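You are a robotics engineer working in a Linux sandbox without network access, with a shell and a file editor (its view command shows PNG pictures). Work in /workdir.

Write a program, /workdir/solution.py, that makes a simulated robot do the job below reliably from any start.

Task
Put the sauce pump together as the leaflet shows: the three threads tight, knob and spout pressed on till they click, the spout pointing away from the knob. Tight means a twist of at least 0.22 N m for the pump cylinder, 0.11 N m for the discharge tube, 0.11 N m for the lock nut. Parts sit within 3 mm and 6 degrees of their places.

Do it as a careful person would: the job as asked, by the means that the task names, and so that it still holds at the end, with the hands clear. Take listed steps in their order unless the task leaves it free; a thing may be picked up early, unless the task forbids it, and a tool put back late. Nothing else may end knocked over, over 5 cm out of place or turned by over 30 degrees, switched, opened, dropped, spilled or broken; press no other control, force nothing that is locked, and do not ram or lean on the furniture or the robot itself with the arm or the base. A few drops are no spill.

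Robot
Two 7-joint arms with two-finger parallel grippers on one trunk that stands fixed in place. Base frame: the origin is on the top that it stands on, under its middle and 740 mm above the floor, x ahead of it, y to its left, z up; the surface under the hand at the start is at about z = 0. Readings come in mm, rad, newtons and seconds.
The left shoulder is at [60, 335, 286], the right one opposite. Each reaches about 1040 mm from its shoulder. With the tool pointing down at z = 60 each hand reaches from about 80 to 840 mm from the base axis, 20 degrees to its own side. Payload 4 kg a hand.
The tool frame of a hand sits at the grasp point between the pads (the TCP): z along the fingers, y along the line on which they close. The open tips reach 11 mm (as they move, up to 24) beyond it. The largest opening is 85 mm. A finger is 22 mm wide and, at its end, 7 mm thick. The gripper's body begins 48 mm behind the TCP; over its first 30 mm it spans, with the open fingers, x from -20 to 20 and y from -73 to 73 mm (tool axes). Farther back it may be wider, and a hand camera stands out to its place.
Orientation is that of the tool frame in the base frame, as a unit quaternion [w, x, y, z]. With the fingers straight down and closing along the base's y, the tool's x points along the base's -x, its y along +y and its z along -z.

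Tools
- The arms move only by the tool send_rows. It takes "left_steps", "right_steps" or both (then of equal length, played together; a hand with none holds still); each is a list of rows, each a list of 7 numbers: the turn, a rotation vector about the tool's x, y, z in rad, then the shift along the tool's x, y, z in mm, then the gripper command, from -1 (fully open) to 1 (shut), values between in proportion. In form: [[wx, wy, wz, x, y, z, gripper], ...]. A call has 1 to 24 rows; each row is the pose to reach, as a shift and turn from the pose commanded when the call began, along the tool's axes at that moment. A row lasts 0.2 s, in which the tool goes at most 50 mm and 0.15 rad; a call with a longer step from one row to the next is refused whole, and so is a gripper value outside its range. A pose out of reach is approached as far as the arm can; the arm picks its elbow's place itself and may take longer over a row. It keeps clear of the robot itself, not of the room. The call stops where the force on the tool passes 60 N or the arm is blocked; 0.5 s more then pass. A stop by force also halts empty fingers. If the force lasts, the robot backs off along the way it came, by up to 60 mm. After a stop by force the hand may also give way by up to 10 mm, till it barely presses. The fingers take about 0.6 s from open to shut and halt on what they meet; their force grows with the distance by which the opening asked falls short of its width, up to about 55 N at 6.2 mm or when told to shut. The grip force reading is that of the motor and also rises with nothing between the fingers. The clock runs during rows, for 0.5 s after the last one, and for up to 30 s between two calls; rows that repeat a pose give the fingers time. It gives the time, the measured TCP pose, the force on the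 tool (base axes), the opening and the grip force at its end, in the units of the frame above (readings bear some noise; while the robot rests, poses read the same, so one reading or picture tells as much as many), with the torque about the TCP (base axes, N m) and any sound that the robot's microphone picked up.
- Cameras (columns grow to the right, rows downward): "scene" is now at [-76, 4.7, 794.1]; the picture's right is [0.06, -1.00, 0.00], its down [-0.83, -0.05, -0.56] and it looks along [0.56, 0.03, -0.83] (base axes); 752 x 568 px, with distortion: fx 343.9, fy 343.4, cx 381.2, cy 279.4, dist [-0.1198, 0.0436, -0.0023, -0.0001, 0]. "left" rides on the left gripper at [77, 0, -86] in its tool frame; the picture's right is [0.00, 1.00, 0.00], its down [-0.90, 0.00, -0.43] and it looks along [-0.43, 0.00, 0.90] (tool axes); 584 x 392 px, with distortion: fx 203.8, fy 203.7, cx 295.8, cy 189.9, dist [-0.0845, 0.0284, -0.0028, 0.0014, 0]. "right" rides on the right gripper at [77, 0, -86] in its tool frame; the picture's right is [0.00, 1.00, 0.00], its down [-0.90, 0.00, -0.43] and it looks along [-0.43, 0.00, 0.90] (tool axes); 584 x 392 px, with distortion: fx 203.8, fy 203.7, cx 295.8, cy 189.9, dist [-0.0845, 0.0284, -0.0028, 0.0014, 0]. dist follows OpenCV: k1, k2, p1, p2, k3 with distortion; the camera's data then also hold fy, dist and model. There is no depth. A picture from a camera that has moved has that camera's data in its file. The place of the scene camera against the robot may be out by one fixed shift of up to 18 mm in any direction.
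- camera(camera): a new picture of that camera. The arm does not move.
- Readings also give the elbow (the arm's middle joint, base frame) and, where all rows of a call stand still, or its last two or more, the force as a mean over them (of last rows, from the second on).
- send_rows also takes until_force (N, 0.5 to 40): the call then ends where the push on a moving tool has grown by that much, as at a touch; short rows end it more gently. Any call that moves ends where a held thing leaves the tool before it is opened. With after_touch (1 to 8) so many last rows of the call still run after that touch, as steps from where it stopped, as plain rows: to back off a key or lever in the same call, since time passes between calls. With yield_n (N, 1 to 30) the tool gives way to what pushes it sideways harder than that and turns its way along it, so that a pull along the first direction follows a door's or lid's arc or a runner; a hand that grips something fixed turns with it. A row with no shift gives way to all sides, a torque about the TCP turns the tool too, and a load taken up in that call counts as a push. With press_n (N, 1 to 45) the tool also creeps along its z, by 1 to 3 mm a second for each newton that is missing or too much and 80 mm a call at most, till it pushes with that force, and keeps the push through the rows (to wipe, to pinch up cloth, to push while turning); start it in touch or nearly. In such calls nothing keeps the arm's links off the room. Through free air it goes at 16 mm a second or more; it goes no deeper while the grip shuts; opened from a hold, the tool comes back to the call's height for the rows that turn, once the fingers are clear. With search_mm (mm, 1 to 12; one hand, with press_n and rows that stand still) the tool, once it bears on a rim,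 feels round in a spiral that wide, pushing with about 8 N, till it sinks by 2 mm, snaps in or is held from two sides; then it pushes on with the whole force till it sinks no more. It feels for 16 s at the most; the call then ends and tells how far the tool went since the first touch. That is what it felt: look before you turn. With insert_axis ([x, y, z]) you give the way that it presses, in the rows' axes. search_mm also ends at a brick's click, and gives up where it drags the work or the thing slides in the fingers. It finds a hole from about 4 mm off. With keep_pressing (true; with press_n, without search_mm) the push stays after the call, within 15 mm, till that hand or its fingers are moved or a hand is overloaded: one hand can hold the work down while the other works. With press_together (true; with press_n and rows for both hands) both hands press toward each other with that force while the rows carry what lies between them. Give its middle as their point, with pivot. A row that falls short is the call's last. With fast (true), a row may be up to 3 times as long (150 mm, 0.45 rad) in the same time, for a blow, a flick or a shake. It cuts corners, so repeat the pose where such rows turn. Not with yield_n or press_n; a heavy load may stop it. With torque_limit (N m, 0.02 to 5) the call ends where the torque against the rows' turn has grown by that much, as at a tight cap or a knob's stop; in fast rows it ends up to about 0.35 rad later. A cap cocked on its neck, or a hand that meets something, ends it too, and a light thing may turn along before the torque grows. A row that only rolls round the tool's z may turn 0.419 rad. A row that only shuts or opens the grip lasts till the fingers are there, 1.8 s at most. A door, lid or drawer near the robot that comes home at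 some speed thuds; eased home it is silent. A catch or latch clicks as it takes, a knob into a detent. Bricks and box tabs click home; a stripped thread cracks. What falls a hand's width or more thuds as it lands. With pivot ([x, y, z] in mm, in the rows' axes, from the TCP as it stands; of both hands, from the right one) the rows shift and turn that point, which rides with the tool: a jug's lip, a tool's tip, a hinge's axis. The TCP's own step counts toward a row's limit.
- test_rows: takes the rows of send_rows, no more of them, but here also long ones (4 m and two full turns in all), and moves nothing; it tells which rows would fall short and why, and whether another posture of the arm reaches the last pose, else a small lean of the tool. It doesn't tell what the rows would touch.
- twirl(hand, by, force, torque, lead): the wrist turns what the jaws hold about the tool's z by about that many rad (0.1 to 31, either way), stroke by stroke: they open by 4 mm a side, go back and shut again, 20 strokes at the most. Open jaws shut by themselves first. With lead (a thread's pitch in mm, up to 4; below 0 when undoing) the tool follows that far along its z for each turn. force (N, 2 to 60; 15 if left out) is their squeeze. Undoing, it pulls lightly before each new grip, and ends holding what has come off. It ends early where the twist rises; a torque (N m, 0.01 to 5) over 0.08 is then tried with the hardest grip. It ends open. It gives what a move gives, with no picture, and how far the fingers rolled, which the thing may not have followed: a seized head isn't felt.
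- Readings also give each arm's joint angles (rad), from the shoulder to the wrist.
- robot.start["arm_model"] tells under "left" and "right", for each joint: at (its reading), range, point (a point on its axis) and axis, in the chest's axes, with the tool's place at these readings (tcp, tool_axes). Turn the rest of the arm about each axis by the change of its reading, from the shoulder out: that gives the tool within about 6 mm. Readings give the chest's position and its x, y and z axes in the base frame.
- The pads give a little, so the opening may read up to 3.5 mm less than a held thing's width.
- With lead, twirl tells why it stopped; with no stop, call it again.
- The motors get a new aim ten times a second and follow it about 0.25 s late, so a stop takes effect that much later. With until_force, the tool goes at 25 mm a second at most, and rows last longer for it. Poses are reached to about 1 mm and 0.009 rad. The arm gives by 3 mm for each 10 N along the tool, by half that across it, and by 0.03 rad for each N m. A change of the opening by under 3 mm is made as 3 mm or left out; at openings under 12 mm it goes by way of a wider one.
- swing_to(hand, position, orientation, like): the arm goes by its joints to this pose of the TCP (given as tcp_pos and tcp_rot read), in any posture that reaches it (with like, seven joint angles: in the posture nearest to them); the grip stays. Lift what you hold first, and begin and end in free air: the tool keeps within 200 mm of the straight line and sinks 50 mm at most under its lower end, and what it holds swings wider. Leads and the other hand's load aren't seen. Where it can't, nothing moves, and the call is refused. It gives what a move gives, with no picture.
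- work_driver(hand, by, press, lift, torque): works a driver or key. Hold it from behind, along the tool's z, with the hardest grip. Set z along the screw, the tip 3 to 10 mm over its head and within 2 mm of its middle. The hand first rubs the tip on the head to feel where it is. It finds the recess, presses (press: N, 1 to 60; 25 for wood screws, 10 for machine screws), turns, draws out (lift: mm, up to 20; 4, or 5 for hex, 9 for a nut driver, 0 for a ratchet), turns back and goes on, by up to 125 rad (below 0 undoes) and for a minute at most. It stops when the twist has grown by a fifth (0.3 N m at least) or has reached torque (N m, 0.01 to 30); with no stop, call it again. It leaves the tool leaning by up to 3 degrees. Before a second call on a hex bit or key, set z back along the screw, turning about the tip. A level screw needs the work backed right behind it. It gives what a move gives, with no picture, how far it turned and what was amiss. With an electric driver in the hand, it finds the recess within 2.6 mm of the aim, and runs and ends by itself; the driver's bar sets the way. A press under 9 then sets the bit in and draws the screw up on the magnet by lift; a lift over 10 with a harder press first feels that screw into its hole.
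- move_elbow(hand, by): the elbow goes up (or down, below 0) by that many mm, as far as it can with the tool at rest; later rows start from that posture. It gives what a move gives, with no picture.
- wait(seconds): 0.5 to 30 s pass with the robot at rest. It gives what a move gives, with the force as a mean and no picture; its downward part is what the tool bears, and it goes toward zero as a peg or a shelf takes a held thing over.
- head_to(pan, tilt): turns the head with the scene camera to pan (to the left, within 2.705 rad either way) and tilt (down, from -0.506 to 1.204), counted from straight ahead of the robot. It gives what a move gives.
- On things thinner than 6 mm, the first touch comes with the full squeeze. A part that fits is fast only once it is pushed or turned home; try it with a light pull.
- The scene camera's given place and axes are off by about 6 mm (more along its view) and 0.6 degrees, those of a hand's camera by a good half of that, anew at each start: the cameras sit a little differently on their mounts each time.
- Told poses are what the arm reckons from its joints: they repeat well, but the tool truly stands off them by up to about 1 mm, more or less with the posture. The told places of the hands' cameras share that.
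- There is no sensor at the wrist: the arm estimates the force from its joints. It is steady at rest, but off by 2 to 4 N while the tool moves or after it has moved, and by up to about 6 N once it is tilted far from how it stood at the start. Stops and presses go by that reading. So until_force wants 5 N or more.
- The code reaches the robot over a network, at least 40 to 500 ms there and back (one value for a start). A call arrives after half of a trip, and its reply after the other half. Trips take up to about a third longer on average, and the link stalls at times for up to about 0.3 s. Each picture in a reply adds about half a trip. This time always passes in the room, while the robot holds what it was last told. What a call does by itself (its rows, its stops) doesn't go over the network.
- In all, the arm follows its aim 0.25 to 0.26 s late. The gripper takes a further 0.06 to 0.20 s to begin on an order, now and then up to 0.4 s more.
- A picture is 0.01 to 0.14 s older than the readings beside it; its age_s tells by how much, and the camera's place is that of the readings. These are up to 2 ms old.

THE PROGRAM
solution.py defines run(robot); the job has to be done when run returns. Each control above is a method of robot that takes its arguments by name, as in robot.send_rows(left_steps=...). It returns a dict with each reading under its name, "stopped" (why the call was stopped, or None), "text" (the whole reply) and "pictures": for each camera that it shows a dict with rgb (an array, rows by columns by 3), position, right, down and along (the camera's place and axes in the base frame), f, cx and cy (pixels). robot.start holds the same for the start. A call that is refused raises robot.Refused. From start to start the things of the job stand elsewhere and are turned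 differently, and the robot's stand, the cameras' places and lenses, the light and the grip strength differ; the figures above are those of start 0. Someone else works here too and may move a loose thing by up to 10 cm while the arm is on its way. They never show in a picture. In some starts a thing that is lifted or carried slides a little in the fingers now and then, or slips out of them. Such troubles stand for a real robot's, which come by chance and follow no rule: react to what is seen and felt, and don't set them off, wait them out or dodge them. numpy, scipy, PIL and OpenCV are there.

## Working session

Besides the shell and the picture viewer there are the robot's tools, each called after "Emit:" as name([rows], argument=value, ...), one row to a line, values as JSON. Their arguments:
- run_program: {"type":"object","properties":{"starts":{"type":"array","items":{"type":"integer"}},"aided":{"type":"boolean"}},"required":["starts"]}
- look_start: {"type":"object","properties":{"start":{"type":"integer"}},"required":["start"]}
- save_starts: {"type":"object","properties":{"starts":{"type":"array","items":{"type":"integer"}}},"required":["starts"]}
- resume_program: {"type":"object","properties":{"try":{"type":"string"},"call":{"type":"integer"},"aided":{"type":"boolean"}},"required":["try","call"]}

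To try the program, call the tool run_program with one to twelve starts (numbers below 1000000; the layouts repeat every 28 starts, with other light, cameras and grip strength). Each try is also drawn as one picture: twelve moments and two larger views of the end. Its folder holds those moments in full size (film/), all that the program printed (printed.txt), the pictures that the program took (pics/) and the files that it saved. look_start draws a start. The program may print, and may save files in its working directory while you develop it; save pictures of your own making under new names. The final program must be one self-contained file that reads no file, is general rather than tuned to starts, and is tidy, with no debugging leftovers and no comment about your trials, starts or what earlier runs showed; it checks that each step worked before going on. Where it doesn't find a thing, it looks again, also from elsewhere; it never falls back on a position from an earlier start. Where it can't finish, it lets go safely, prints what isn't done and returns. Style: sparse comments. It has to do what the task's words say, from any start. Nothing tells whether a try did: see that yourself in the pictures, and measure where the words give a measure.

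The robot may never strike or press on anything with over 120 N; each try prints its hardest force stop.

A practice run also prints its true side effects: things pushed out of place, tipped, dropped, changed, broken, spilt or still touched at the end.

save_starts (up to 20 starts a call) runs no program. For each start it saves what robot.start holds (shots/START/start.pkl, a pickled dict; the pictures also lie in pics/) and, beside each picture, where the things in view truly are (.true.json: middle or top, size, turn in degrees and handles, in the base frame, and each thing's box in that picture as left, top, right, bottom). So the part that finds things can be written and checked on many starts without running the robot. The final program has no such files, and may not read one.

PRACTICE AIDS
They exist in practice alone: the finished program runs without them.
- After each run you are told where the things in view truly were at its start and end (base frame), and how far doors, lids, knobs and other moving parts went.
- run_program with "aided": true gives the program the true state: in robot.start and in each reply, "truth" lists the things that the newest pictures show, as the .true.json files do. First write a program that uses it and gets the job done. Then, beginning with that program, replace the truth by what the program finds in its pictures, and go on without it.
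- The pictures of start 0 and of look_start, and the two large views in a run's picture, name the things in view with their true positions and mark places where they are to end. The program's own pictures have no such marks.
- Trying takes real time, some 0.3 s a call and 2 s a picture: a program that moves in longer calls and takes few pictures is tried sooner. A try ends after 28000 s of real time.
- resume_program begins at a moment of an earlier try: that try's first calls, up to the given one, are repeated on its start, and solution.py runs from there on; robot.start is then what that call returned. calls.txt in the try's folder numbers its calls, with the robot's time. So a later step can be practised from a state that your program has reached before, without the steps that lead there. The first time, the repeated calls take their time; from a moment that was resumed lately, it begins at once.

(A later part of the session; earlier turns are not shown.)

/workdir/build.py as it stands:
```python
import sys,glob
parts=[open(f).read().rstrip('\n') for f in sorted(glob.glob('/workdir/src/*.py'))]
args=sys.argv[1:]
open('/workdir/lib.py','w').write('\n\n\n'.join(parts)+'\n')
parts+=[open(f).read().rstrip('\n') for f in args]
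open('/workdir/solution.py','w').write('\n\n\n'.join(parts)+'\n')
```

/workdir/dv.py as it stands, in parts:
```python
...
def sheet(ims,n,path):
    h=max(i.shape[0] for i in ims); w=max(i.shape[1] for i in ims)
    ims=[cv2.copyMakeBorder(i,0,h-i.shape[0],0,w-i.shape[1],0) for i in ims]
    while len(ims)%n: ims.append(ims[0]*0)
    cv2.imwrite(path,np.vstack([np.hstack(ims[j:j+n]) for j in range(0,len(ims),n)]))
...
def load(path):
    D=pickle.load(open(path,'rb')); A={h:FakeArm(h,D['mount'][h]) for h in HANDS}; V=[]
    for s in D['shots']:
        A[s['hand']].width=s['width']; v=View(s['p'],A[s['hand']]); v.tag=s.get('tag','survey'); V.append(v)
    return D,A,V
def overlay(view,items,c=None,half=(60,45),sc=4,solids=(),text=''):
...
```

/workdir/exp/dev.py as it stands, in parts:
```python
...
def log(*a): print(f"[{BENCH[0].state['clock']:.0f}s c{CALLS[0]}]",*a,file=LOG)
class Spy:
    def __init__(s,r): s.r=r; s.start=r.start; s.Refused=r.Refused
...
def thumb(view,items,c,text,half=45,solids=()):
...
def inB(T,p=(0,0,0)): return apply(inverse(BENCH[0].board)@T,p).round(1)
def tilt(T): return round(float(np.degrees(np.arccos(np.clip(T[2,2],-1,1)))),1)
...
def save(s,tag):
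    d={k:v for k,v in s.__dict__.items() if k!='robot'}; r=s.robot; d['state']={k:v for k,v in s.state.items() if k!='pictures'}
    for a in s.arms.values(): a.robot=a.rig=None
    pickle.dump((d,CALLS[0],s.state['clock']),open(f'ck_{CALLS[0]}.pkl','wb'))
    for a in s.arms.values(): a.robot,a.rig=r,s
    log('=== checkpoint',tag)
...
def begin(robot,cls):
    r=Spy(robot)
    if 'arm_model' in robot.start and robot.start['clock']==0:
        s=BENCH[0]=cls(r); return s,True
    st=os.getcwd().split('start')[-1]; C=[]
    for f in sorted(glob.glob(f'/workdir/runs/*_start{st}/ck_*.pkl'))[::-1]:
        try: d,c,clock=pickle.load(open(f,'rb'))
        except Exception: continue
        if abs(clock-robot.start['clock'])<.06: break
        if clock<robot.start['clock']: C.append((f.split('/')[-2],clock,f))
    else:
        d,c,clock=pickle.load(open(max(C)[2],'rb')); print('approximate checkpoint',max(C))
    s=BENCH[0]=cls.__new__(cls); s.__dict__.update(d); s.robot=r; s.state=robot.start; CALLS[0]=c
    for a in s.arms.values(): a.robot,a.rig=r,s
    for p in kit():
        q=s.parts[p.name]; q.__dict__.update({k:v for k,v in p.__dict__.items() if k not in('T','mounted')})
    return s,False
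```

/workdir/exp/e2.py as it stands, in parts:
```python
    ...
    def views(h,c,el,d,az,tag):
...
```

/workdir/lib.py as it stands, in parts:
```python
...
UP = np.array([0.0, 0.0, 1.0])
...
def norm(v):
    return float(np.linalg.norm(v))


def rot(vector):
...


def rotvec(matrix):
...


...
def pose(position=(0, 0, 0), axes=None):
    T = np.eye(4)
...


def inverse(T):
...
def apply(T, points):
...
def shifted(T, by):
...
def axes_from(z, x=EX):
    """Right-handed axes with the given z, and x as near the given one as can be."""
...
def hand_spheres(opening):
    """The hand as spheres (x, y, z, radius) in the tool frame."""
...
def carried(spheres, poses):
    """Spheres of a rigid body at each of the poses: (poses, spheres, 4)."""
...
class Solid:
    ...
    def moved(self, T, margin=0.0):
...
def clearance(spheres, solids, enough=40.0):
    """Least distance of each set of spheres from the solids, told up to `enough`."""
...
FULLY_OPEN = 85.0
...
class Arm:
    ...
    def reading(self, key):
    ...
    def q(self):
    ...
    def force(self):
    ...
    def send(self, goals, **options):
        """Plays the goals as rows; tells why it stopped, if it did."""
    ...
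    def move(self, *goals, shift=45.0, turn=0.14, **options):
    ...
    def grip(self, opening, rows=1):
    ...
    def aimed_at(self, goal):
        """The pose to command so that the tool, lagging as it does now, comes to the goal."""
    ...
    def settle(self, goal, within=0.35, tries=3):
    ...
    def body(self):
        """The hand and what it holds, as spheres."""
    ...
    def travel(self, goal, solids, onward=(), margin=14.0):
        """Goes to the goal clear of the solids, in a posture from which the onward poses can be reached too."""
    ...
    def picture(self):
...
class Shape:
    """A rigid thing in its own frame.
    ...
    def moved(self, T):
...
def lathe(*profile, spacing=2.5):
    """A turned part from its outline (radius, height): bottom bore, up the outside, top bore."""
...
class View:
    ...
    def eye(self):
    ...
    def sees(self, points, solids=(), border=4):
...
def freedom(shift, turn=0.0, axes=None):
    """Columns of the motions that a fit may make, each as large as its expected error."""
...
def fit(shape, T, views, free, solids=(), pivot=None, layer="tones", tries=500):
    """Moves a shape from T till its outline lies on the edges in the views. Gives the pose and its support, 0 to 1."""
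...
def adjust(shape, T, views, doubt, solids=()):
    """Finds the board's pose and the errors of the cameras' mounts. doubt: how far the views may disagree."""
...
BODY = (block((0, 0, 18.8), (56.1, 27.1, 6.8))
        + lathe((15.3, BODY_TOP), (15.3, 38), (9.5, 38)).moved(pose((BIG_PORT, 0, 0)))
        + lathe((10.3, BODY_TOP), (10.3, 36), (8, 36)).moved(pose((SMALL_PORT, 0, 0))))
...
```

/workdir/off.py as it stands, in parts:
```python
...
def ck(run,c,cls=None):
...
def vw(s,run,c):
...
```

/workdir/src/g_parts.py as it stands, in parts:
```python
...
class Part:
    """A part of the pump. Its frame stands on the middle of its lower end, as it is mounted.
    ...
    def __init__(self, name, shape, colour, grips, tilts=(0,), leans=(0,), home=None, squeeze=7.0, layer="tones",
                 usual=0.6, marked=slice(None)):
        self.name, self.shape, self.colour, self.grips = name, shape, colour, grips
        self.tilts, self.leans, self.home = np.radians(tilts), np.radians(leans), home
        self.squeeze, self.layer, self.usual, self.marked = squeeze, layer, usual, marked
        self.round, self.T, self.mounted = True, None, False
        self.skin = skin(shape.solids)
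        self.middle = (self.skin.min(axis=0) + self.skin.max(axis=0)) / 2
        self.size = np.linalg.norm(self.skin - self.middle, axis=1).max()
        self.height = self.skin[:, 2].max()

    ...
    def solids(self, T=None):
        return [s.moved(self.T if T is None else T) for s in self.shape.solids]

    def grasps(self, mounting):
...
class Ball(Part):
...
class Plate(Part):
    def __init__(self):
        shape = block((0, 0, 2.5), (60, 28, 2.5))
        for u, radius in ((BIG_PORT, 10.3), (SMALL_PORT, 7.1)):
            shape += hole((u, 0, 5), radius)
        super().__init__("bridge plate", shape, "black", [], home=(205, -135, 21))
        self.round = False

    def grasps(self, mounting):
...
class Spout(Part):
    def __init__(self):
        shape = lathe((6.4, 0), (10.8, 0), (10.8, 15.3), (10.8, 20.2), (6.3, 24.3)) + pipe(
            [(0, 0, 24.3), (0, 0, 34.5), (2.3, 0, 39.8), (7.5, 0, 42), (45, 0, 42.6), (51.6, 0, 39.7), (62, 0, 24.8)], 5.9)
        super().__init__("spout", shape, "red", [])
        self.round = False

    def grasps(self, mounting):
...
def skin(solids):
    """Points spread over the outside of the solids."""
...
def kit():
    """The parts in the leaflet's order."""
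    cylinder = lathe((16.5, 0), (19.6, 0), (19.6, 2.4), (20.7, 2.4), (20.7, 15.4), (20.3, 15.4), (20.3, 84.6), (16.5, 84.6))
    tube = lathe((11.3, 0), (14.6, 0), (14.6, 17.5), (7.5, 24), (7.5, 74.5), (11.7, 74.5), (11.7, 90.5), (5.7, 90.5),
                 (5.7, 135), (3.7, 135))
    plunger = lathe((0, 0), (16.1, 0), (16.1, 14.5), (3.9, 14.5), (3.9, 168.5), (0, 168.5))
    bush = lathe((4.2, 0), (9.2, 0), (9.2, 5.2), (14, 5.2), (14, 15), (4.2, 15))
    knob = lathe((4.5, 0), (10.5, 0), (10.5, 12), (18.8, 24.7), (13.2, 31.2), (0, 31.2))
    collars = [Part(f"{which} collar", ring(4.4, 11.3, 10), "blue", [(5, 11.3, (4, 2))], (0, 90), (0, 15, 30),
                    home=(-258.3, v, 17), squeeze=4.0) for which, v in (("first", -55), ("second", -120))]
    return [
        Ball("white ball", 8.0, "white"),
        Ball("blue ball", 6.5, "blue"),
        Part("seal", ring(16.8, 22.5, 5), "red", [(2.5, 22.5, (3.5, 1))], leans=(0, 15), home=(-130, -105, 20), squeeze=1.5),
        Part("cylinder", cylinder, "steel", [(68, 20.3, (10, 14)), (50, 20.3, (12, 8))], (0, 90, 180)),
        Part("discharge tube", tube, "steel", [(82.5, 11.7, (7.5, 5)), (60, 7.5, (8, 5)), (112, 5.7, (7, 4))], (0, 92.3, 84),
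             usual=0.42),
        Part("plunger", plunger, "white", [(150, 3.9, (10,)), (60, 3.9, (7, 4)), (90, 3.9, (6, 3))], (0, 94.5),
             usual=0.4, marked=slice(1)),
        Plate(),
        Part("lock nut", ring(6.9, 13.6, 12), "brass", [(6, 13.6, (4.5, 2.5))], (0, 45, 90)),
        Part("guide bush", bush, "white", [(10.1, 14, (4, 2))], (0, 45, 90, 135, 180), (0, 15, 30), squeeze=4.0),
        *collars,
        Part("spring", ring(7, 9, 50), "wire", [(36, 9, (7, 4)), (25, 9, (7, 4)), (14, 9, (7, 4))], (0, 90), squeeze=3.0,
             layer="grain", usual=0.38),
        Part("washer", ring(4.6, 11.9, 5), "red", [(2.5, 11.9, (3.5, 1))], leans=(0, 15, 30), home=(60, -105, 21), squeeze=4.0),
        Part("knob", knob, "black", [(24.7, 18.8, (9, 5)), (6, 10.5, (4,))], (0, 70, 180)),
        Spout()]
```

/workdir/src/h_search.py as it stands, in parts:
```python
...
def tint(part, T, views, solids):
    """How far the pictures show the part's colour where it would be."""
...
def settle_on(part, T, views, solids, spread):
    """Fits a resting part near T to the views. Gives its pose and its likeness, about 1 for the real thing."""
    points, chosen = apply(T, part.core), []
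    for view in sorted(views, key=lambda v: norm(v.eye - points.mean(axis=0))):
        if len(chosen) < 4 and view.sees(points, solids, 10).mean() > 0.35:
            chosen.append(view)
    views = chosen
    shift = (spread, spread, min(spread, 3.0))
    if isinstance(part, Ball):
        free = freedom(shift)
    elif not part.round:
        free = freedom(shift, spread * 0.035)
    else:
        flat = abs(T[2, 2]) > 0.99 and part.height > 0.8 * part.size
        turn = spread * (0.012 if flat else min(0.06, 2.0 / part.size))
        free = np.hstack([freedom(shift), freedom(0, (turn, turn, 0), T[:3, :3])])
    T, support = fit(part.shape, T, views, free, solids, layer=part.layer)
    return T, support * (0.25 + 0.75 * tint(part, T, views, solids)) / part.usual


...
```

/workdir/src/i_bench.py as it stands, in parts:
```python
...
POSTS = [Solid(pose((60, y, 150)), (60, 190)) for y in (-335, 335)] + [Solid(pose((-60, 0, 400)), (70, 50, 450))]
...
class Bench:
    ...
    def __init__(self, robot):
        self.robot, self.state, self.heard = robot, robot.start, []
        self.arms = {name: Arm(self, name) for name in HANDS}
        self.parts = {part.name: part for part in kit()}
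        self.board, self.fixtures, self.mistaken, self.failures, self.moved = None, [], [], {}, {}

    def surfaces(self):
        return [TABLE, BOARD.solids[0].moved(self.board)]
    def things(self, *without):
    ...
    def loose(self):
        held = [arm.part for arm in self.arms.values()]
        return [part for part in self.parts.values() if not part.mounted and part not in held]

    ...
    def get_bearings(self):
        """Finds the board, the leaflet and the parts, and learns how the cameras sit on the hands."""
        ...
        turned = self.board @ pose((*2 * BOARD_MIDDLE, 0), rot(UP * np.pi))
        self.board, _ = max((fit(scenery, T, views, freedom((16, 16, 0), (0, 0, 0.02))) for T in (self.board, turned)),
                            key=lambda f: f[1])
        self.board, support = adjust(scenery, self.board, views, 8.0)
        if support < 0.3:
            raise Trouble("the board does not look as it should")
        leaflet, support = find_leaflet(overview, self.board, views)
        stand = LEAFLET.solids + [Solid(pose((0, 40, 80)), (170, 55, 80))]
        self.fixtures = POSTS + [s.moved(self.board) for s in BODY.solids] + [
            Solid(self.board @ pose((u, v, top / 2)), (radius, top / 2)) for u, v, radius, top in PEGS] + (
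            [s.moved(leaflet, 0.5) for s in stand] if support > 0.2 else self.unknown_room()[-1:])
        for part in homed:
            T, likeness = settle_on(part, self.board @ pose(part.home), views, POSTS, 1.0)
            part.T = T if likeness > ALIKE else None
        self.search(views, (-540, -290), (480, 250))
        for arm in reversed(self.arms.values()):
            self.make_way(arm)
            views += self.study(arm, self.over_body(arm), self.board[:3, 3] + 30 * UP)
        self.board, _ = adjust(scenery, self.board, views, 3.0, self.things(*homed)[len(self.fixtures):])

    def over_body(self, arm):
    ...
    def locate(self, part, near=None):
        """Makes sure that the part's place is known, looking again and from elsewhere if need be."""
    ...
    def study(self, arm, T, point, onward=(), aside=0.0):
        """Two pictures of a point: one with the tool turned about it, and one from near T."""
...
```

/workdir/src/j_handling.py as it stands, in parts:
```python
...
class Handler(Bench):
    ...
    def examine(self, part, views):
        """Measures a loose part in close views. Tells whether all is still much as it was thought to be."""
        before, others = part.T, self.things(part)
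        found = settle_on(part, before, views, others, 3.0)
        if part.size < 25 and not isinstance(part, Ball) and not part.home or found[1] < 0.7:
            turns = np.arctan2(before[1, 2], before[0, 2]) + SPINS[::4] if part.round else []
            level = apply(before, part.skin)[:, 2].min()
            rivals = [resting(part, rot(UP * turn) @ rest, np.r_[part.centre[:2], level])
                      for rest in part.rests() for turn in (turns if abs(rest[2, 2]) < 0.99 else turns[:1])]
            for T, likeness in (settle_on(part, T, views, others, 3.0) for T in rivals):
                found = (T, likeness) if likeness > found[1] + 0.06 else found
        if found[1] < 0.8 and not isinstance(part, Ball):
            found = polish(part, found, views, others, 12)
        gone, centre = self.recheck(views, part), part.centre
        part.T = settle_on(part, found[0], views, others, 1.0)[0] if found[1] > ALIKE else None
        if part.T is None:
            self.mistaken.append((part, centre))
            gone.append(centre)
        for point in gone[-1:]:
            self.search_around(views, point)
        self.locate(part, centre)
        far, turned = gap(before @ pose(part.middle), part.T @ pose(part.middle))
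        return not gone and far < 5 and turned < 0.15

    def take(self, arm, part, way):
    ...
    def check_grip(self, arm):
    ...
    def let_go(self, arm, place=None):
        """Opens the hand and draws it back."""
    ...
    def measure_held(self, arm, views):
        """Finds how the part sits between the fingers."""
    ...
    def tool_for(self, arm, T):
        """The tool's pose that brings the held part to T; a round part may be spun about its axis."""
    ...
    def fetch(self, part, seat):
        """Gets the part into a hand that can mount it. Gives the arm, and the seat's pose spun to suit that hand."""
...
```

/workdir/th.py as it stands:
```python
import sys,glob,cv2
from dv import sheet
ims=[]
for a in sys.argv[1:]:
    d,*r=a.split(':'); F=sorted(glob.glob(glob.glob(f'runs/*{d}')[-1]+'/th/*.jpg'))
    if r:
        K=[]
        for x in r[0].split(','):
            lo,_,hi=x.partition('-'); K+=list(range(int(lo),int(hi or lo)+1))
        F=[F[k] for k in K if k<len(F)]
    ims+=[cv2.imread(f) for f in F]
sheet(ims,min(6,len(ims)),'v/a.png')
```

```bash
cd /workdir
grep -E "held|body" runs/014_start0/log.txt; python3 th.py 014_start8:2,3,4,8,12,14,15,16,23,24,25,26
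```

```text
[149s c61] held white ball 0.56 d [ 0.04 -0.52  0.06] [0. 0. 0.] end [ 0.19 -0.55 30.25] th 2
[149s c61] body 0.47 [ 0.2  1.  -0.1] [3, 4]
[181s c83] held blue ball 0.48 d [ 0.81 -0.62  0.52] [0. 0. 0.] end [-5.08 -0.63 29.62] th 8
[181s c83] body 0.52 [0.6 0.4 0.7] [9, 10]
[214s c105] held seal 0.10 d [-0.29  0.27 -0.08] [-0.1 -0.1 -0. ] end [-0.28  0.28 22.82] th 14
[214s c105] body 0.47 [ 0.2  1.  -0.2] [15, 16]
[250s c125] held cylinder 0.57 d [ 0.14 -0.69  0.31] [-0.  -0.6 -0.1] end [-68.49  -0.62  12.53] th 20
[307s c156] held cylinder 0.63 d [-0.61 -0.86  0.17] [ 0.5 -0.4  0. ] end [-0.74 -1.38 80.48] th 27
[307s c156] body 0.43 [-0.3  0.7 -0.5] [28, 29]
```

View /workdir/v/a.png

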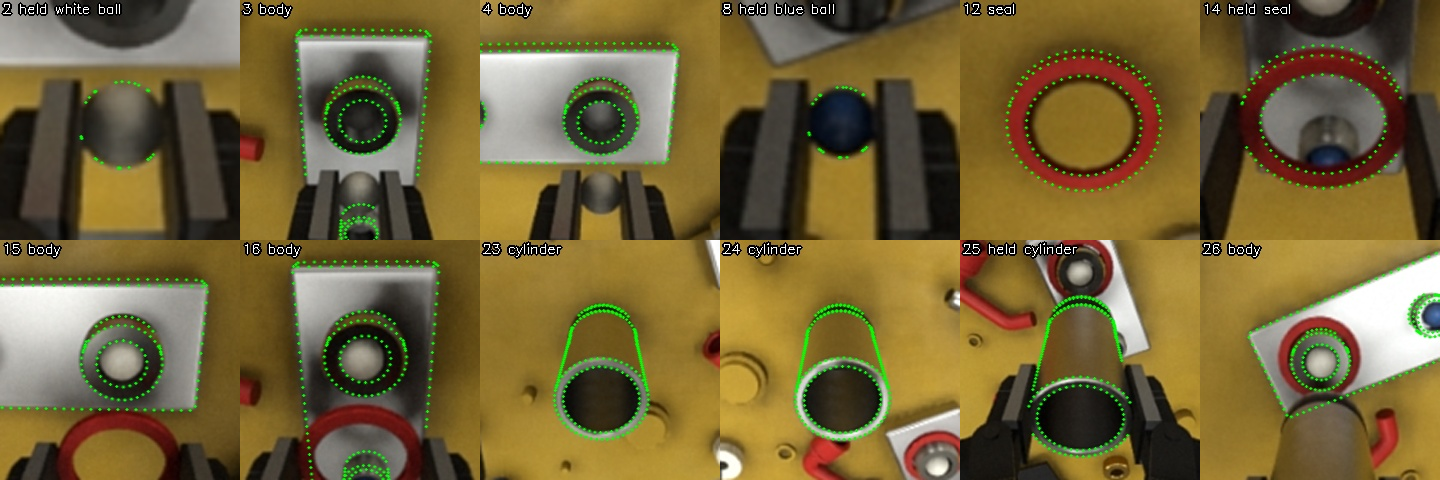

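```bash
cd /workdir && python3 - <<'EOF'
import re
def sub(path,old,new,count=1):
    s=open(path).read(); assert old in s,(path,old); open(path,'w').write(s.replace(old,new,count))
sub('src/g_parts.py',"self.round, self.T, self.mounted = True, None, False","self.round, self.T, self.seat = bool(grips), None, None")
sub('src/g_parts.py',"""home=(205, -135, 21))
        self.round = False
""","""home=(205, -135, 21))
""")
sub('src/g_parts.py',"""        super().__init__("spout", shape, "red", [])
        self.round = False
""","""        super().__init__("spout", shape, "red", [])
""")
sub('src/g_parts.py',"""    return [
        Ball("white ball\"""","""    return [
        Part("body", BODY, "steel", [], usual=0.5, marked=slice(1)),
        Ball("white ball\"""")
sub('src/g_parts.py',"home=(-130, -105, 20), squeeze=1.5)","home=(-130, -105, 20), squeeze=4.0)")
sub('src/h_search.py',"""    return T, support * (0.25 + 0.75 * tint(part, T, views, solids)) / part.usual
""","""    mirrors = part.colour == "steel" and part.round and abs(T[2, 2]) > 0.98
    return T, support * (0.25 + 0.75 * max(tint(part, T, views, solids), 0.65 * mirrors)) / part.usual
""")
sub('src/i_bench.py',"if not part.mounted and part not in held]","if part.seat is None and part not in held]")
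sub('src/i_bench.py',"""        self.parts = {part.name: part for part in kit()}
""","""        self.parts = {part.name: part for part in kit()}
        self.body = self.parts["body"]
        self.body.seat = np.eye(4)
""")
sub('src/i_bench.py',"self.fixtures = POSTS + [s.moved(self.board) for s in BODY.solids] + [","self.body.T = self.board\n        self.fixtures = POSTS + [")
sub('src/i_bench.py',"""        self.board, _ = adjust(scenery, self.board, views, 3.0, self.things(*homed)[len(self.fixtures):])
""","""        self.board, _ = adjust(scenery, self.board, views, 3.0, self.things(self.body, *homed)[len(self.fixtures):])
        self.body.T = self.board
""")
sub('src/j_handling.py',"""        self.locate(part, centre)
        far, turned""","""        self.locate(part, centre)
        if part.round:
            part.T = part.T @ pose(axes=axes_from(UP, part.T[:3, :3].T @ before[:3, 0]))
        far, turned""")
sub('exp/dev.py',"not in('T','mounted')","not in('T','seat')")
sub('off.py',"not in('T','mounted')","not in('T','seat')")
EOF
cat > src/k_steps.py <<'EOF'
def roll(angle):
    return pose(axes=rot(UP * angle))


class Assembler(Handler):
    def mounted(self):
        return [part for part in self.parts.values() if part.seat is not None]

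    def place_pump(self, T):
        for part in self.mounted():
            part.T = T @ part.seat

    def in_the_way(self, views):
        """What may hide the pump in each of the views."""
        loose = [solid for part in self.loose() if part.T is not None for solid in part.solids()]
        for view in views:
            arm = view.arm
            view.blinds = view.blinds + (arm.part.solids(view.tool @ arm.held) if arm.part else [])
        return loose

    def sight_pump(self, views):
        shape = sum((part.shape.moved(part.seat) for part in self.mounted()), Shape())
        solids, T = self.in_the_way(views), shifted(self.body.T, UP * (self.board[2, 3] - self.body.T[2, 3]))
        T, _ = fit(shape, T, views, freedom((5, 5, 0), (0, 0, 0.07)), solids)
        T, support = fit(shape, T, views, freedom((1, 1, 0.6), (0, 0, 0.01)), solids)
        self.place_pump(T)
        return support

    def sight_rod(self, views):
        """The rod's pose; it leans as far as its piston lets it."""
        rod = self.parts["plunger"]
        upper = lathe((3.9, 90), (3.9, 168.5), (0, 168.5))
        solids = self.in_the_way([]) + [s for p in self.mounted() if p is not rod for s in p.solids()]
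        T, support = fit(upper, rod.T, views, freedom((0.5, 0.5, 0.7), (0.025, 0.025, 0)), solids, pivot=7 * UP)
        return T, support

    def turning_room(self, arm, solids):
        """How far the open hand can roll back and forth."""
        angles = np.arange(0, 6.5, 0.1)
        spheres, room = hand_spheres(min(FULLY_OPEN, arm.gripped + 9)), []
        for sign, limit in ((-1, arm.kin.low[6]), (1, arm.kin.high[6])):
            space = clearance(carried(spheres, np.array([arm.T @ roll(sign * a) for a in angles])), solids, 8.0)
            blocked = (space < min(4.0, space[0] - 0.5)) | (0.9 * angles > sign * (limit - arm.q[6]) - 0.3)
            room.append(angles[max(np.argmax(np.r_[blocked, True]) - 1, 0)])
        return room
EOF
cat > exp/x1.py <<'EOF'
def truth(s,cam,*names):
    T=s.robot.camera(camera=cam).get('truth') or []
    return [(t['name'][-8:],apply(inverse(s.board),t['centre']).round(1).tolist(),t['yaw'],t['tilt'],t['foot_top_z']) for t in T if t['name'] in names]
def st(s,arm,tag='',*more):
    log(tag,'tcp',inB(arm.T),'yaw %.1f'%np.degrees(np.arctan2(arm.T[1,0],arm.T[0,0])),'F',arm.force,'M',arm.reading('torque').round(3).tolist(),'w',arm.width,'g',s.state[arm.name+'_gripper_force'],*more)
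def approach(s,p,u,z,mouth,rod=False):
    seat=s.body.T@pose((u,0,z))
    arm,seat=s.fetch(p,seat)
    local=inverse(s.body.T)@seat
    tool=s.tool_for(arm,seat); top=seat[:3,3]+UP*(mouth-z)
    V=s.study(arm,shifted(tool,UP*(mouth-z+15)),top,[tool],np.hypot(*p.skin[:,:2].T).max()+10)
    s.check_grip(arm); s.measure_held(arm,V); sup=s.sight_pump(V)
    shape=sum((q.shape.moved(q.seat) for q in s.mounted()),Shape())
    log('pump',round(sup,2),inB(s.body.T),np.degrees(rotvec((inverse(s.board)@s.body.T)[:3,:3])).round(1),[thumb(v,[(shape,s.body.T)],top,'pump',70) for v in V])
    seat=s.body.T@local
    if rod:
        R,sup=s.sight_rod(V); tip=apply(R,(0,0,168.5)); log('rod',round(sup,2),inB(R,(0,0,168.5)),tilt(R),[thumb(v,[(s.parts['plunger'].shape,R)],top,'rod',40) for v in V])
        seat=shifted(seat,(tip-seat[:3,3])*(1,1,0))
    tool=s.tool_for(arm,seat)
    above=shifted(tool,UP*(mouth-z+3))
    arm.travel(above,s.solids(),[tool]); arm.settle(above); log('settled',arm.T[:3,3]-above[:3,3])
    return arm,tool
def done(s,arm,p,u,z,name):
    s.let_go(arm); p.seat=pose((u,0,z)); s.place_pump(s.body.T)
    v=arm.picture(); thumb(v,[(p.shape,p.T)],p.centre,'done',70); log(truth(s,arm.name,name,'pump body')); save(s,p.name)
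def screw(s,arm,p,name,press=4.0):
    width=arm.gripped; others=s.solids(p); total=0
    for k in range(14):
        back,forth=s.turning_room(arm,others)
        if k:
            arm.grip(width+9); arm.move(shifted(arm.T,0*UP)); arm.send([arm.aim@roll(-a) for a in np.linspace(0,back,int(back/.4)+2)[1:]]); arm.grip(0.); forth+=back
        a0=arm.T; base=arm.aim
        arm.move(shifted(arm.aim,-press*UP)); st(s,arm,f'stroke {k} {forth:.1f}')
        rows=[shifted(arm.aim@roll(a),-UP*a*2/6.283) for a in np.linspace(0,forth,int(forth/.14)+2)[1:]]
        stop=None
        for i in range(0,len(rows),12):
            stop=arm.send(rows[i:i+12],torque_limit=0.3); st(s,arm,'   ',stop)
            if stop: break
        log(truth(s,arm.name,name,'pump body'))
        if stop: break
    for i in range(8):
        arm.move(arm.aim@roll(.04)); st(s,arm,'proof',truth(s,arm.name,name,'pump body'))
    arm.grip(width+9); st(s,arm,'opened')
def run(robot):
    s,fresh=begin(robot,Assembler); P=s.parts
    try:
        if fresh: s.get_bearings(); save(s,'bearings')
        for name,u,z,mouth,zz,tn in (('white ball',-24,35.5,38,26,'large valve ball'),('blue ball',38,35,36,26,'small valve ball'),('seal',-24,27.5,38,26,'cylinder seal')):
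            if P[name].seat is not None: continue
            arm,tool=approach(s,P[name],u,z,mouth)
            stp=arm.move(arm.aimed_at(tool),shift=2.5,until_force=8.); log('down',stp,arm.T[:3,3]-tool[:3,3],arm.force)
            done(s,arm,P[name],u,zz,tn)
        for name,u,z,mouth,zz,tn in (('cylinder',-24,31,38,31,'pump cylinder'),('discharge tube',38,29,36,29,'discharge tube')):
            if P[name].seat is not None: continue
            arm,tool=approach(s,P[name],u,z,mouth); save(s,'over '+name)
            for k in range(8):
                arm.move(shifted(arm.aim,-1.5*UP)); st(s,arm,'down',inB(arm.T@arm.held))
                if arm.force[2]>4: break
            log(truth(s,arm.name,tn))
            screw(s,arm,P[name],tn,3.0)
            done(s,arm,P[name],u,zz,tn)
        arm,tool=approach(s,P['plunger'],-24,38,116); save(s,'over plunger')
    except Exception: log(traceback.format_exc()); print(traceback.format_exc()[-400:])
EOF
python3 build.py exp/dev.py exp/x1.py && python3 -c "import lib; lib.kit()"
```

```text
(no output)
```

Emit:
run_program(starts=[0,8], aided=true)

```text
start 0: the program ran to its end; ended at 201 s after 99 calls; force stops 0; side effects: none; picture: runs/018_start0/film.png
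truly, at the start (base frame, mm): large valve ball middle [496.0, 169.0, 20.0], turned 116.0 degrees; small valve ball middle [296.0, -35.0, 7.0], turned -10.0 degrees; cylinder seal middle [651.0, -28.0, 23.0], turned 135.0 degrees; plunger middle [651.0, -170.0, 96.0], turned -152.0 degrees; bridge plate middle [435.0, 230.0, 24.0], turned 135.0 degrees; guide bush middle [648.0, 74.0, 20.0], turned 135.0 degrees; gauging collar middle [752.0, -108.0, 22.0], turned 135.0 degrees; gauging collar middle [706.0, -154.0, 22.0], turned 135.0 degrees; return spring middle [538.0, -167.0, 37.0], turned 110.0 degrees; spring washer middle [516.0, 106.0, 24.0], turned 135.0 degrees; pump cylinder middle [588.0, -62.0, 33.0], turned -71.0 degrees; discharge tube middle [624.0, -96.0, 25.0], turned -75.0 degrees; lock nut middle [332.0, 60.0, 18.0], turned -134.0 degrees; pump knob middle [347.0, 165.0, 28.0], turned -57.0 degrees; pump spout middle [243.0, 91.0, 20.0], turned 24.0 degrees; sauce pump leaflet middle [354.0, -260.0, 133.0], turned 131.0 degrees
truly, at the end (base frame, mm): large valve ball middle [501.0, -27.0, 34.0], turned 49.0 degrees; small valve ball middle [458.0, 17.0, 33.0], turned -172.0 degrees; cylinder seal middle [650.0, -28.0, 23.0], turned 133.0 degrees; plunger middle [651.0, -170.0, 96.0], turned -152.0 degrees; bridge plate middle [435.0, 230.0, 24.0], turned 135.0 degrees; guide bush middle [648.0, 74.0, 20.0], turned 135.0 degrees; gauging collar middle [752.0, -108.0, 22.0], turned 135.0 degrees; gauging collar middle [706.0, -154.0, 22.0], turned 135.0 degrees; return spring middle [538.0, -167.0, 37.0], turned 110.0 degrees; spring washer middle [516.0, 106.0, 24.0], turned 135.0 degrees; pump cylinder middle [588.0, -62.0, 33.0],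 turned -71.0 degrees; discharge tube middle [624.0, -96.0, 25.0], turned -75.0 degrees; lock nut middle [332.0, 60.0, 18.0], turned -134.0 degrees; pump knob middle [347.0, 165.0, 28.0], turned -57.0 degrees; pump spout middle [243.0, 91.0, 20.0], turned 24.0 degrees; pump drying board middle [516.0, 21.0, 13.0], turned 135.0 degrees
ine 1563, in fetch
    taken = self.take(arm, part, way)
  File "solution.py", line 1657, in g
    try: r=f(s,*a,**k)
           ~^^^^^^^^^^
  File "solution.py", line 1518, in take
    self.check_grip(arm)
    ~~~~~~~~~~~~~~~^^^^^
  File "solution.py", line 1523, in check_grip
    raise Trouble(f"the {arm.part.name} slipped from the fingers")
<run_path>.Trouble: the seal slipped from the fingers

start 8: the program ran to its end; ended at 250 s after 104 calls; force stops 0; side effects: none; picture: runs/018_start8/film.png
truly, at the start (base frame, mm): large valve ball middle [386.0, 27.0, 20.0], turned 72.0 degrees; cylinder seal middle [651.0, -28.0, 23.0], turned 135.0 degrees; plunger middle [610.0, -267.0, 96.0], turned 67.0 degrees; bridge plate middle [435.0, 230.0, 24.0], turned 135.0 degrees; guide bush middle [642.0, 41.0, 20.0], turned -141.0 degrees; gauging collar middle [752.0, -108.0, 22.0], turned 135.0 degrees; gauging collar middle [706.0, -154.0, 22.0], turned 135.0 degrees; return spring middle [358.0, -1.0, 37.0], turned 37.0 degrees; spring washer middle [516.0, 106.0, 24.0], turned 135.0 degrees; pump cylinder middle [772.0, -51.0, 33.0], turned -140.0 degrees; discharge tube middle [487.0, -130.0, 23.0], turned -84.0 degrees; lock nut middle [385.0, 156.0, 18.0], turned -30.0 degrees; pump knob middle [274.0, 277.0, 16.0], turned -16.0 degrees; pump spout middle [553.0, 14.0, 21.0], turned 164.0 degrees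; sauce pump leaflet middle [318.0, -220.0, 133.0], turned 140.0 degrees; pump body middle [484.0, -10.0, 25.0], turned 135.0 degrees
truly, at the end (base frame, mm): large valve ball middle [502.0, -28.0, 34.0], turned 71.0 degrees; small valve ball middle [457.0, 17.0, 33.0], turned 123.0 degrees; cylinder seal middle [650.0, -28.0, 23.0], turned 135.0 degrees; plunger middle [610.0, -267.0, 96.0], turned 67.0 degrees; bridge plate middle [435.0, 230.0, 24.0], turned 135.0 degrees; guide bush middle [642.0, 41.0, 20.0], turned -141.0 degrees; gauging collar middle [752.0, -108.0, 22.0], turned 135.0 degrees; gauging collar middle [706.0, -154.0, 22.0], turned 135.0 degrees; return spring middle [358.0, -1.0, 37.0], turned 37.0 degrees; spring washer middle [516.0, 106.0, 24.0], turned 135.0 degrees; pump cylinder middle [772.0, -51.0, 33.0], turned -140.0 degrees; discharge tube middle [487.0, -130.0, 23.0], turned -84.0 degrees; lock nut middle [385.0, 156.0, 18.0], turned -30.0 degrees; pump knob middle [274.0, 277.0, 16.0], turned -16.0 degrees; pump spout middle [553.0, 14.0, 21.0], turned 164.0 degrees; pump drying board middle [516.0, 21.0, 13.0], turned 135.0 degrees
ine 1563, in fetch
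    taken = self.take(arm, part, way)
  File "solution.py", line 1657, in g
    try: r=f(s,*a,**k)
           ~^^^^^^^^^^
  File "solution.py", line 1518, in take
    self.check_grip(arm)
    ~~~~~~~~~~~~~~~^^^^^
  File "solution.py", line 1523, in check_grip
    raise Trouble(f"the {arm.part.name} slipped from the fingers")
<run_path>.Trouble: the seal slipped from the fingers
```

```bash
cd /workdir && grep -A3 -E "plan seal" runs/018_start*/log.txt | cut -c1-250; grep -E "taken|examine" runs/014_start*/log.txt | cut -c1-200; python3 - <<'EOF'
from off import *
for run,c in (('018_start0',None),('018_start8',None)):
    import os
    cks=sorted(int(f.split('_')[-1][:-4]) for f in glob.glob(f'runs/{run}/ck_*.pkl')); s=ck(run,cks[-1])
    cs=sorted(int(f.split('/')[-1][:-4]) for f in glob.glob(f'runs/{run}/vw/*.pkl'))[-2:]
    p=s.parts['seal']
    ims=globals().setdefault('ims',[])
    for c in cs: ims.append(overlay(vw(s,run,c),[],p.centre,(60,50),5))
sheet(ims,2,'v/a.png')
EOF
```

```text
runs/018_start0/log.txt:[184s c88] plan seal 0.8s left final w 45.0 pitch 0 tool tilt 1 -> 0 from [-129.8 -104.9   23.1] t 1.2
runs/018_start0/log.txt-[192s c93] examine seal 0.2s True [-130.2 -103.8   22.8] t 0.7 like 1.16 th [12, 13]
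runs/018_start0/log.txt-[199s c99]   > send_rows {} stopped in row 3 (left hand): the held thing left the tool; the commanded pose is now the measured one
runs/018_start0/log.txt-[200s c99]   ! take the seal slipped from the fingers
--
runs/018_start8/log.txt:[226s c93] plan seal 1.2s right final w 45.0 pitch 0 tool tilt 1 -> 0 from [-130.  -105.2   22.6] t 0.8
runs/018_start8/log.txt-[239s c98] examine seal 0.2s True [-129.8 -104.5   22.5] t 1.0 like 1.15 th [12, 13]
runs/018_start8/log.txt-[248s c104]   > send_rows {} stopped in row 3 (right hand): the held thing left the tool; the commanded pose is now the measured one
runs/018_start8/log.txt-[250s c104]   ! take the seal slipped from the fingers
runs/014_start0/log.txt:[134s c51] examine white ball 0.2s True [ 118.5 -134.6   22.2] t 0.0 like 1.17 th [0, 1]
runs/014_start0/log.txt:[143s c57] taken white ball width 16.1/16.0 now 16.1 grip 16.5
runs/014_start0/log.txt:[166s c74] examine blue ball 0.1s True [116.9 150.2   8.1] t 0.0 like 0.97 th [6, 7]
runs/014_start0/log.txt:[174s c79] taken blue ball width 12.5/13.0 now 12.5 grip 20.9
runs/014_start0/log.txt:[197s c96] examine seal 0.3s True [-130.4 -103.9   23. ] t 0.8 like 1.13 th [12, 13]
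runs/014_start0/log.txt:[206s c101] taken seal width 43.7/45.0 now 43.7 grip 0.1
runs/014_start0/log.txt:[236s c117] examine cylinder 0.3s True [-109.3  -36.    33.8] t 89.4 like 0.82 th [18, 19]
runs/014_start0/log.txt:[246s c123] taken cylinder width 39.6/40.6 now 39.6 grip 53.4
runs/014_start0/log.txt:[269s c135] examine cylinder 1.7s False [-96.7 -52.6  55.2] t 0.7 like 0.60 th [21, 22]
runs/014_start0/log.txt:[279s c140] examine cylinder 0.8s False [-96.8 -52.9  55.6] t 0.9 like 0.73 th [23, 24]
runs/014_start0/log.txt:[288s c145] examine cylinder 0.8s True [-96.6 -52.6  55.3] t 0.7 like 0.69 th [25, 26]
runs/014_start0/log.txt:[298s c151] taken cylinder width 40.8/40.6 now 40.8 grip 53.8
runs/014_start8/log.txt:[154s c53] examine white ball 0.1s True [95.7 42.5 22.4] t 0.0 like 1.20 th [0, 1]
runs/014_start8/log.txt:[165s c59] taken white ball width 16.0/16.0 now 16.0 grip 19.8
runs/014_start8/log.txt:[204s c78] examine blue ball 0.3s True [-177.7  -99.5   19. ] t 0.0 like 0.90 th [6, 7]
runs/014_start8/log.txt:[215s c83] taken blue ball width 12.9/13.0 now 12.9 grip 17.2
runs/014_start8/log.txt:[244s c100] examine seal 0.2s True [-129.7 -104.4   22.1] t 0.8 like 1.15 th [12, 13]
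runs/014_start8/log.txt:[256s c106] taken seal width 44.0/45.0 now 44.0 grip 0.1
runs/014_start8/log.txt:[302s c127] examine cylinder 0.6s False [-232.5 -175.5   34.2] t 90.1 like 0.81 th [18, 19]
runs/014_start8/log.txt:[322s c133] examine cylinder 0.2s True [-232.4 -175.7   32.7] t 89.8 like 0.94 th [20, 21]
runs/014_start8/log.txt:[332s c138] taken cylinder width 40.9/40.6 now 40.9 grip 41.2
runs/014_start8/log.txt:[354s c149] examine cylinder 0.8s True [-132.5  -30.8   55.5] t 0.8 like 0.56 th [23, 24]
runs/014_start8/log.txt:[365s c155] taken cylinder width 40.3/40.6 now 40.3 grip 37.8
```

View /workdir/v/a.png

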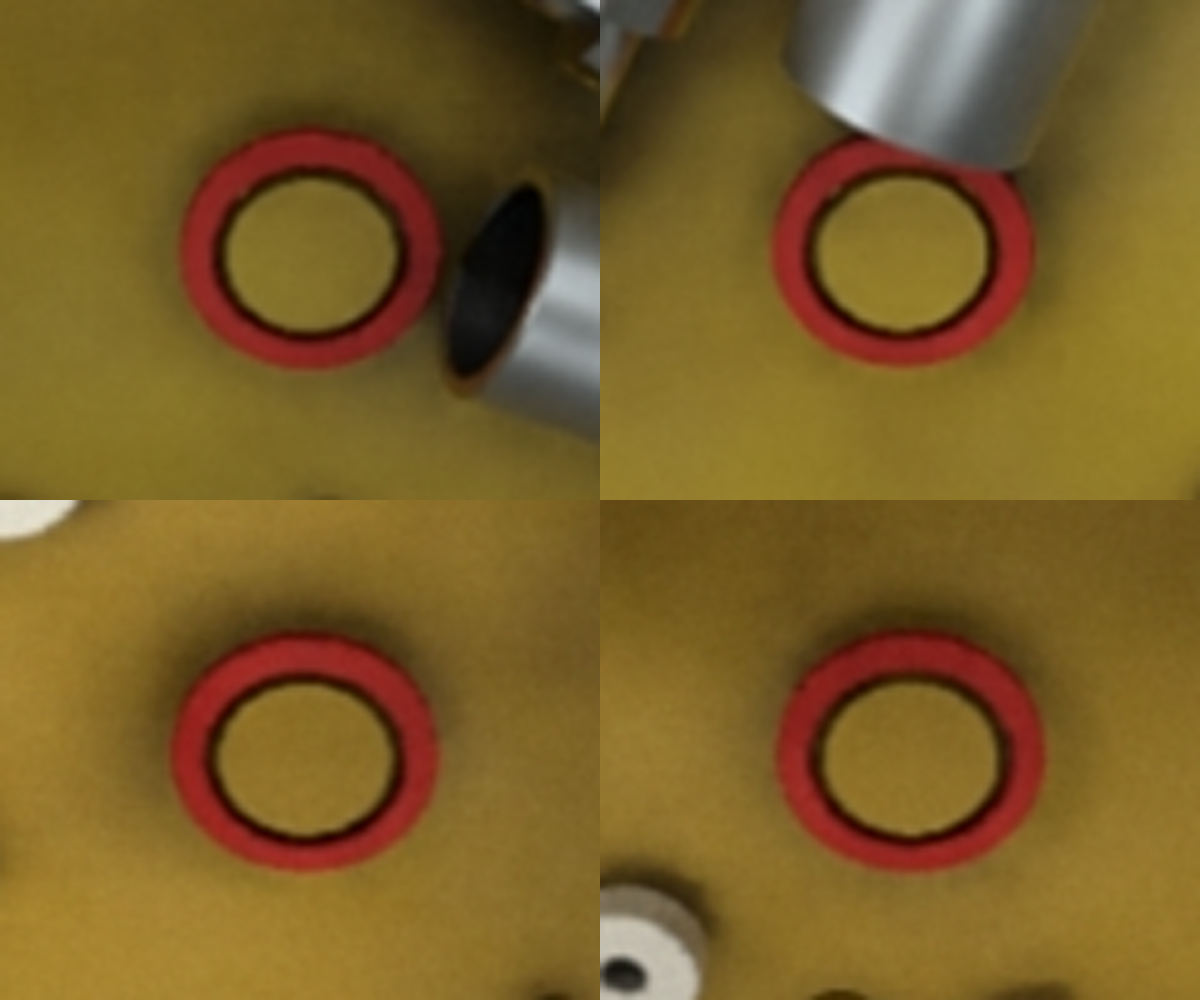

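```bash
cd /workdir && python3 - <<'EOF'
from off import *
import pickle
d,_,_=pickle.load(open('runs/014_start8/ck_163.pkl','rb'))
class S: pass
s=S(); s.__dict__.update(d)
cs=sorted(int(f.split('/')[-1][:-4]) for f in glob.glob(f'runs/014_start8/vw/*.pkl'))
T=s.board@pose((-130,-105,0)); ims=[]
for c in cs:
    if c<107: continue
    v=vw(s,'014_start8',c); P=apply(T,[(0,0,20)])
    if v.sees(P,[],25)[0] and norm(v.eye-P[0])<300:
        sh=lathe((20,12),(20,20),(16,20),(16,25),(0,25),spacing=5)
        ims.append(overlay(v,[(sh,T)],P[0],(40,35),5,text=str(c)));ims.append(overlay(v,[],P[0],(40,35),5,text=str(c)))
sheet(ims[:12],4,'v/a.png')
EOF
```

```text
(no output)
```

View /workdir/v/a.png

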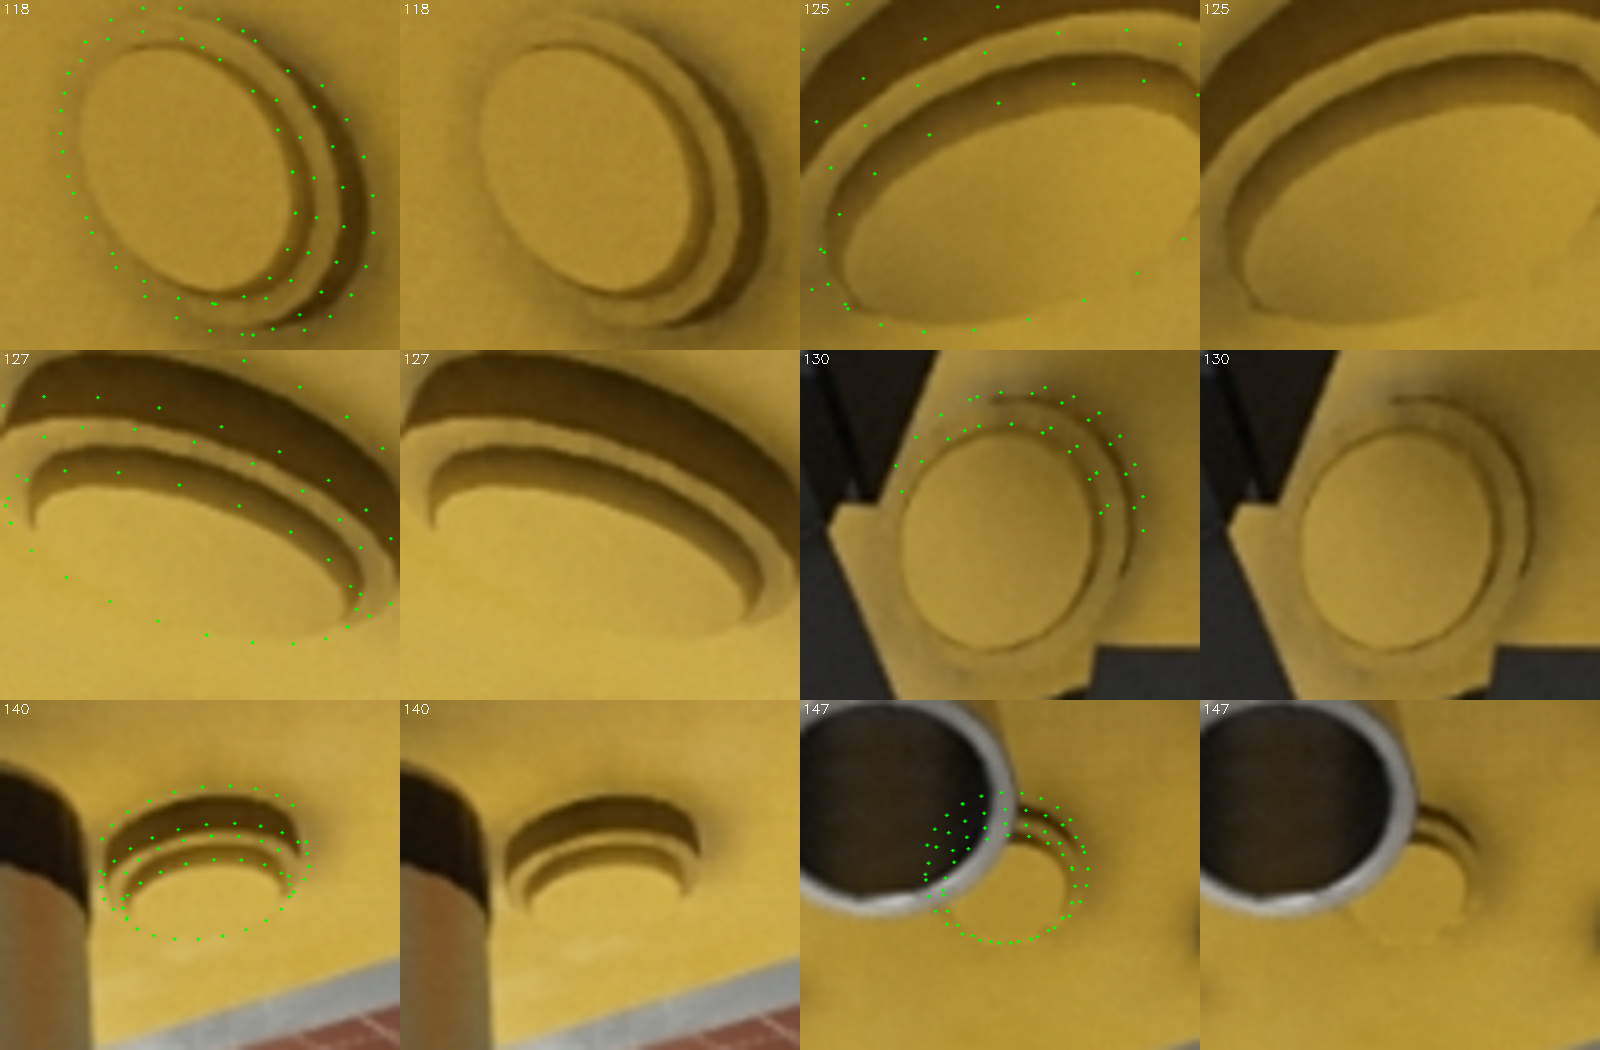

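```bash
cd /workdir && tail -7 runs/018_start8/calls.txt; cat > exp/x2.py <<'EOF'
def truth(s,cam,*names):
    T=s.robot.camera(camera=cam).get('truth') or []
    return [(t['name'][-8:],apply(inverse(s.board),t['centre']).round(1).tolist(),t['size'],t['yaw'],t['tilt'],t['foot_top_z']) for t in T if t['name'] in names]
def st(s,arm,tag='',*more):
    log(tag,'tcp',inB(arm.T),'F',arm.force,'w',arm.width,'g',s.state[arm.name+'_gripper_force'],*more)
def run(robot):
    s,fresh=begin(robot,Assembler)
    try:
        arm=s.arms['right']; arm.aim=arm.T; T0=arm.T; p=s.parts['seal']
        def look(tag):
            st(s,arm,tag,truth(s,'right','cylinder seal')); v=arm.picture(); thumb(v,[],apply(arm.T,(0,0,20)),tag,55)
        look('start')
        for w in (43.5,41,38,34):
            arm.grip(w,2); look(f'grip {w}')
            for k in range(3):
                r=arm.move(shifted(arm.aim,3*UP)); look(f'up {k}')
            arm.move(T0,shift=2); arm.grip(57); look('open')
    except Exception: log(traceback.format_exc()); print(traceback.format_exc()[-400:])
EOF
python3 build.py exp/dev.py exp/x2.py
```

```text
98 239.6 s camera
99 241.7 s send_rows
100 244.5 s send_rows
101 245.7 s send_rows
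102 246.9 s send_rows
103 248.5 s send_rows
104 250.1 s send_rows
```

Emit:
resume_program(try="018_start8", call=102, aided=true)

```text
start 8: the program ran to its end; ended at 313 s after 66 calls; force stops 0; side effects: none; picture: runs/019_start8/film.png
truly, at the start (base frame, mm): large valve ball middle [386.0, 27.0, 20.0], turned 72.0 degrees; cylinder seal middle [651.0, -28.0, 23.0], turned 135.0 degrees; plunger middle [610.0, -267.0, 96.0], turned 67.0 degrees; bridge plate middle [435.0, 230.0, 24.0], turned 135.0 degrees; guide bush middle [642.0, 41.0, 20.0], turned -141.0 degrees; gauging collar middle [752.0, -108.0, 22.0], turned 135.0 degrees; gauging collar middle [706.0, -154.0, 22.0], turned 135.0 degrees; return spring middle [358.0, -1.0, 37.0], turned 37.0 degrees; spring washer middle [516.0, 106.0, 24.0], turned 135.0 degrees; pump cylinder middle [772.0, -51.0, 33.0], turned -140.0 degrees; discharge tube middle [487.0, -130.0, 23.0], turned -84.0 degrees; lock nut middle [385.0, 156.0, 18.0], turned -30.0 degrees; pump knob middle [274.0, 277.0, 16.0], turned -16.0 degrees; pump spout middle [553.0, 14.0, 21.0], turned 164.0 degrees; sauce pump leaflet middle [318.0, -220.0, 133.0], turned 140.0 degrees; pump body middle [484.0, -10.0, 25.0], turned 135.0 degrees
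truly, at the end (base frame, mm): large valve ball middle [502.0, -28.0, 34.0], turned 71.0 degrees; cylinder seal middle [651.0, -27.0, 23.0], turned 134.0 degrees; plunger middle [610.0, -267.0, 96.0], turned 67.0 degrees; bridge plate middle [435.0, 230.0, 24.0], turned 135.0 degrees; guide bush middle [642.0, 41.0, 20.0], turned -141.0 degrees; gauging collar middle [752.0, -108.0, 22.0], turned 135.0 degrees; gauging collar middle [706.0, -154.0, 22.0], turned 135.0 degrees; return spring middle [358.0, -1.0, 37.0], turned 37.0 degrees; spring washer middle [516.0, 106.0, 24.0], turned 135.0 degrees; pump cylinder middle [772.0, -51.0, 33.0], turned -140.0 degrees; discharge tube middle [487.0, -130.0, 23.0], turned -84.0 degrees; lock nut middle [385.0, 156.0, 18.0], turned -30.0 degrees; pump knob middle [274.0, 277.0, 16.0], turned -16.0 degrees; pump spout middle [553.0, 14.0, 21.0], turned 164.0 degrees; pump drying board middle [516.0, 21.0, 13.0], turned 135.0 degrees; pump body middle [484.0, -10.0, 25.0], turned 135.0 degrees
approximate checkpoint ('018_start8', 226.4, '/workdir/runs/018_start8/ck_93.pkl')
```

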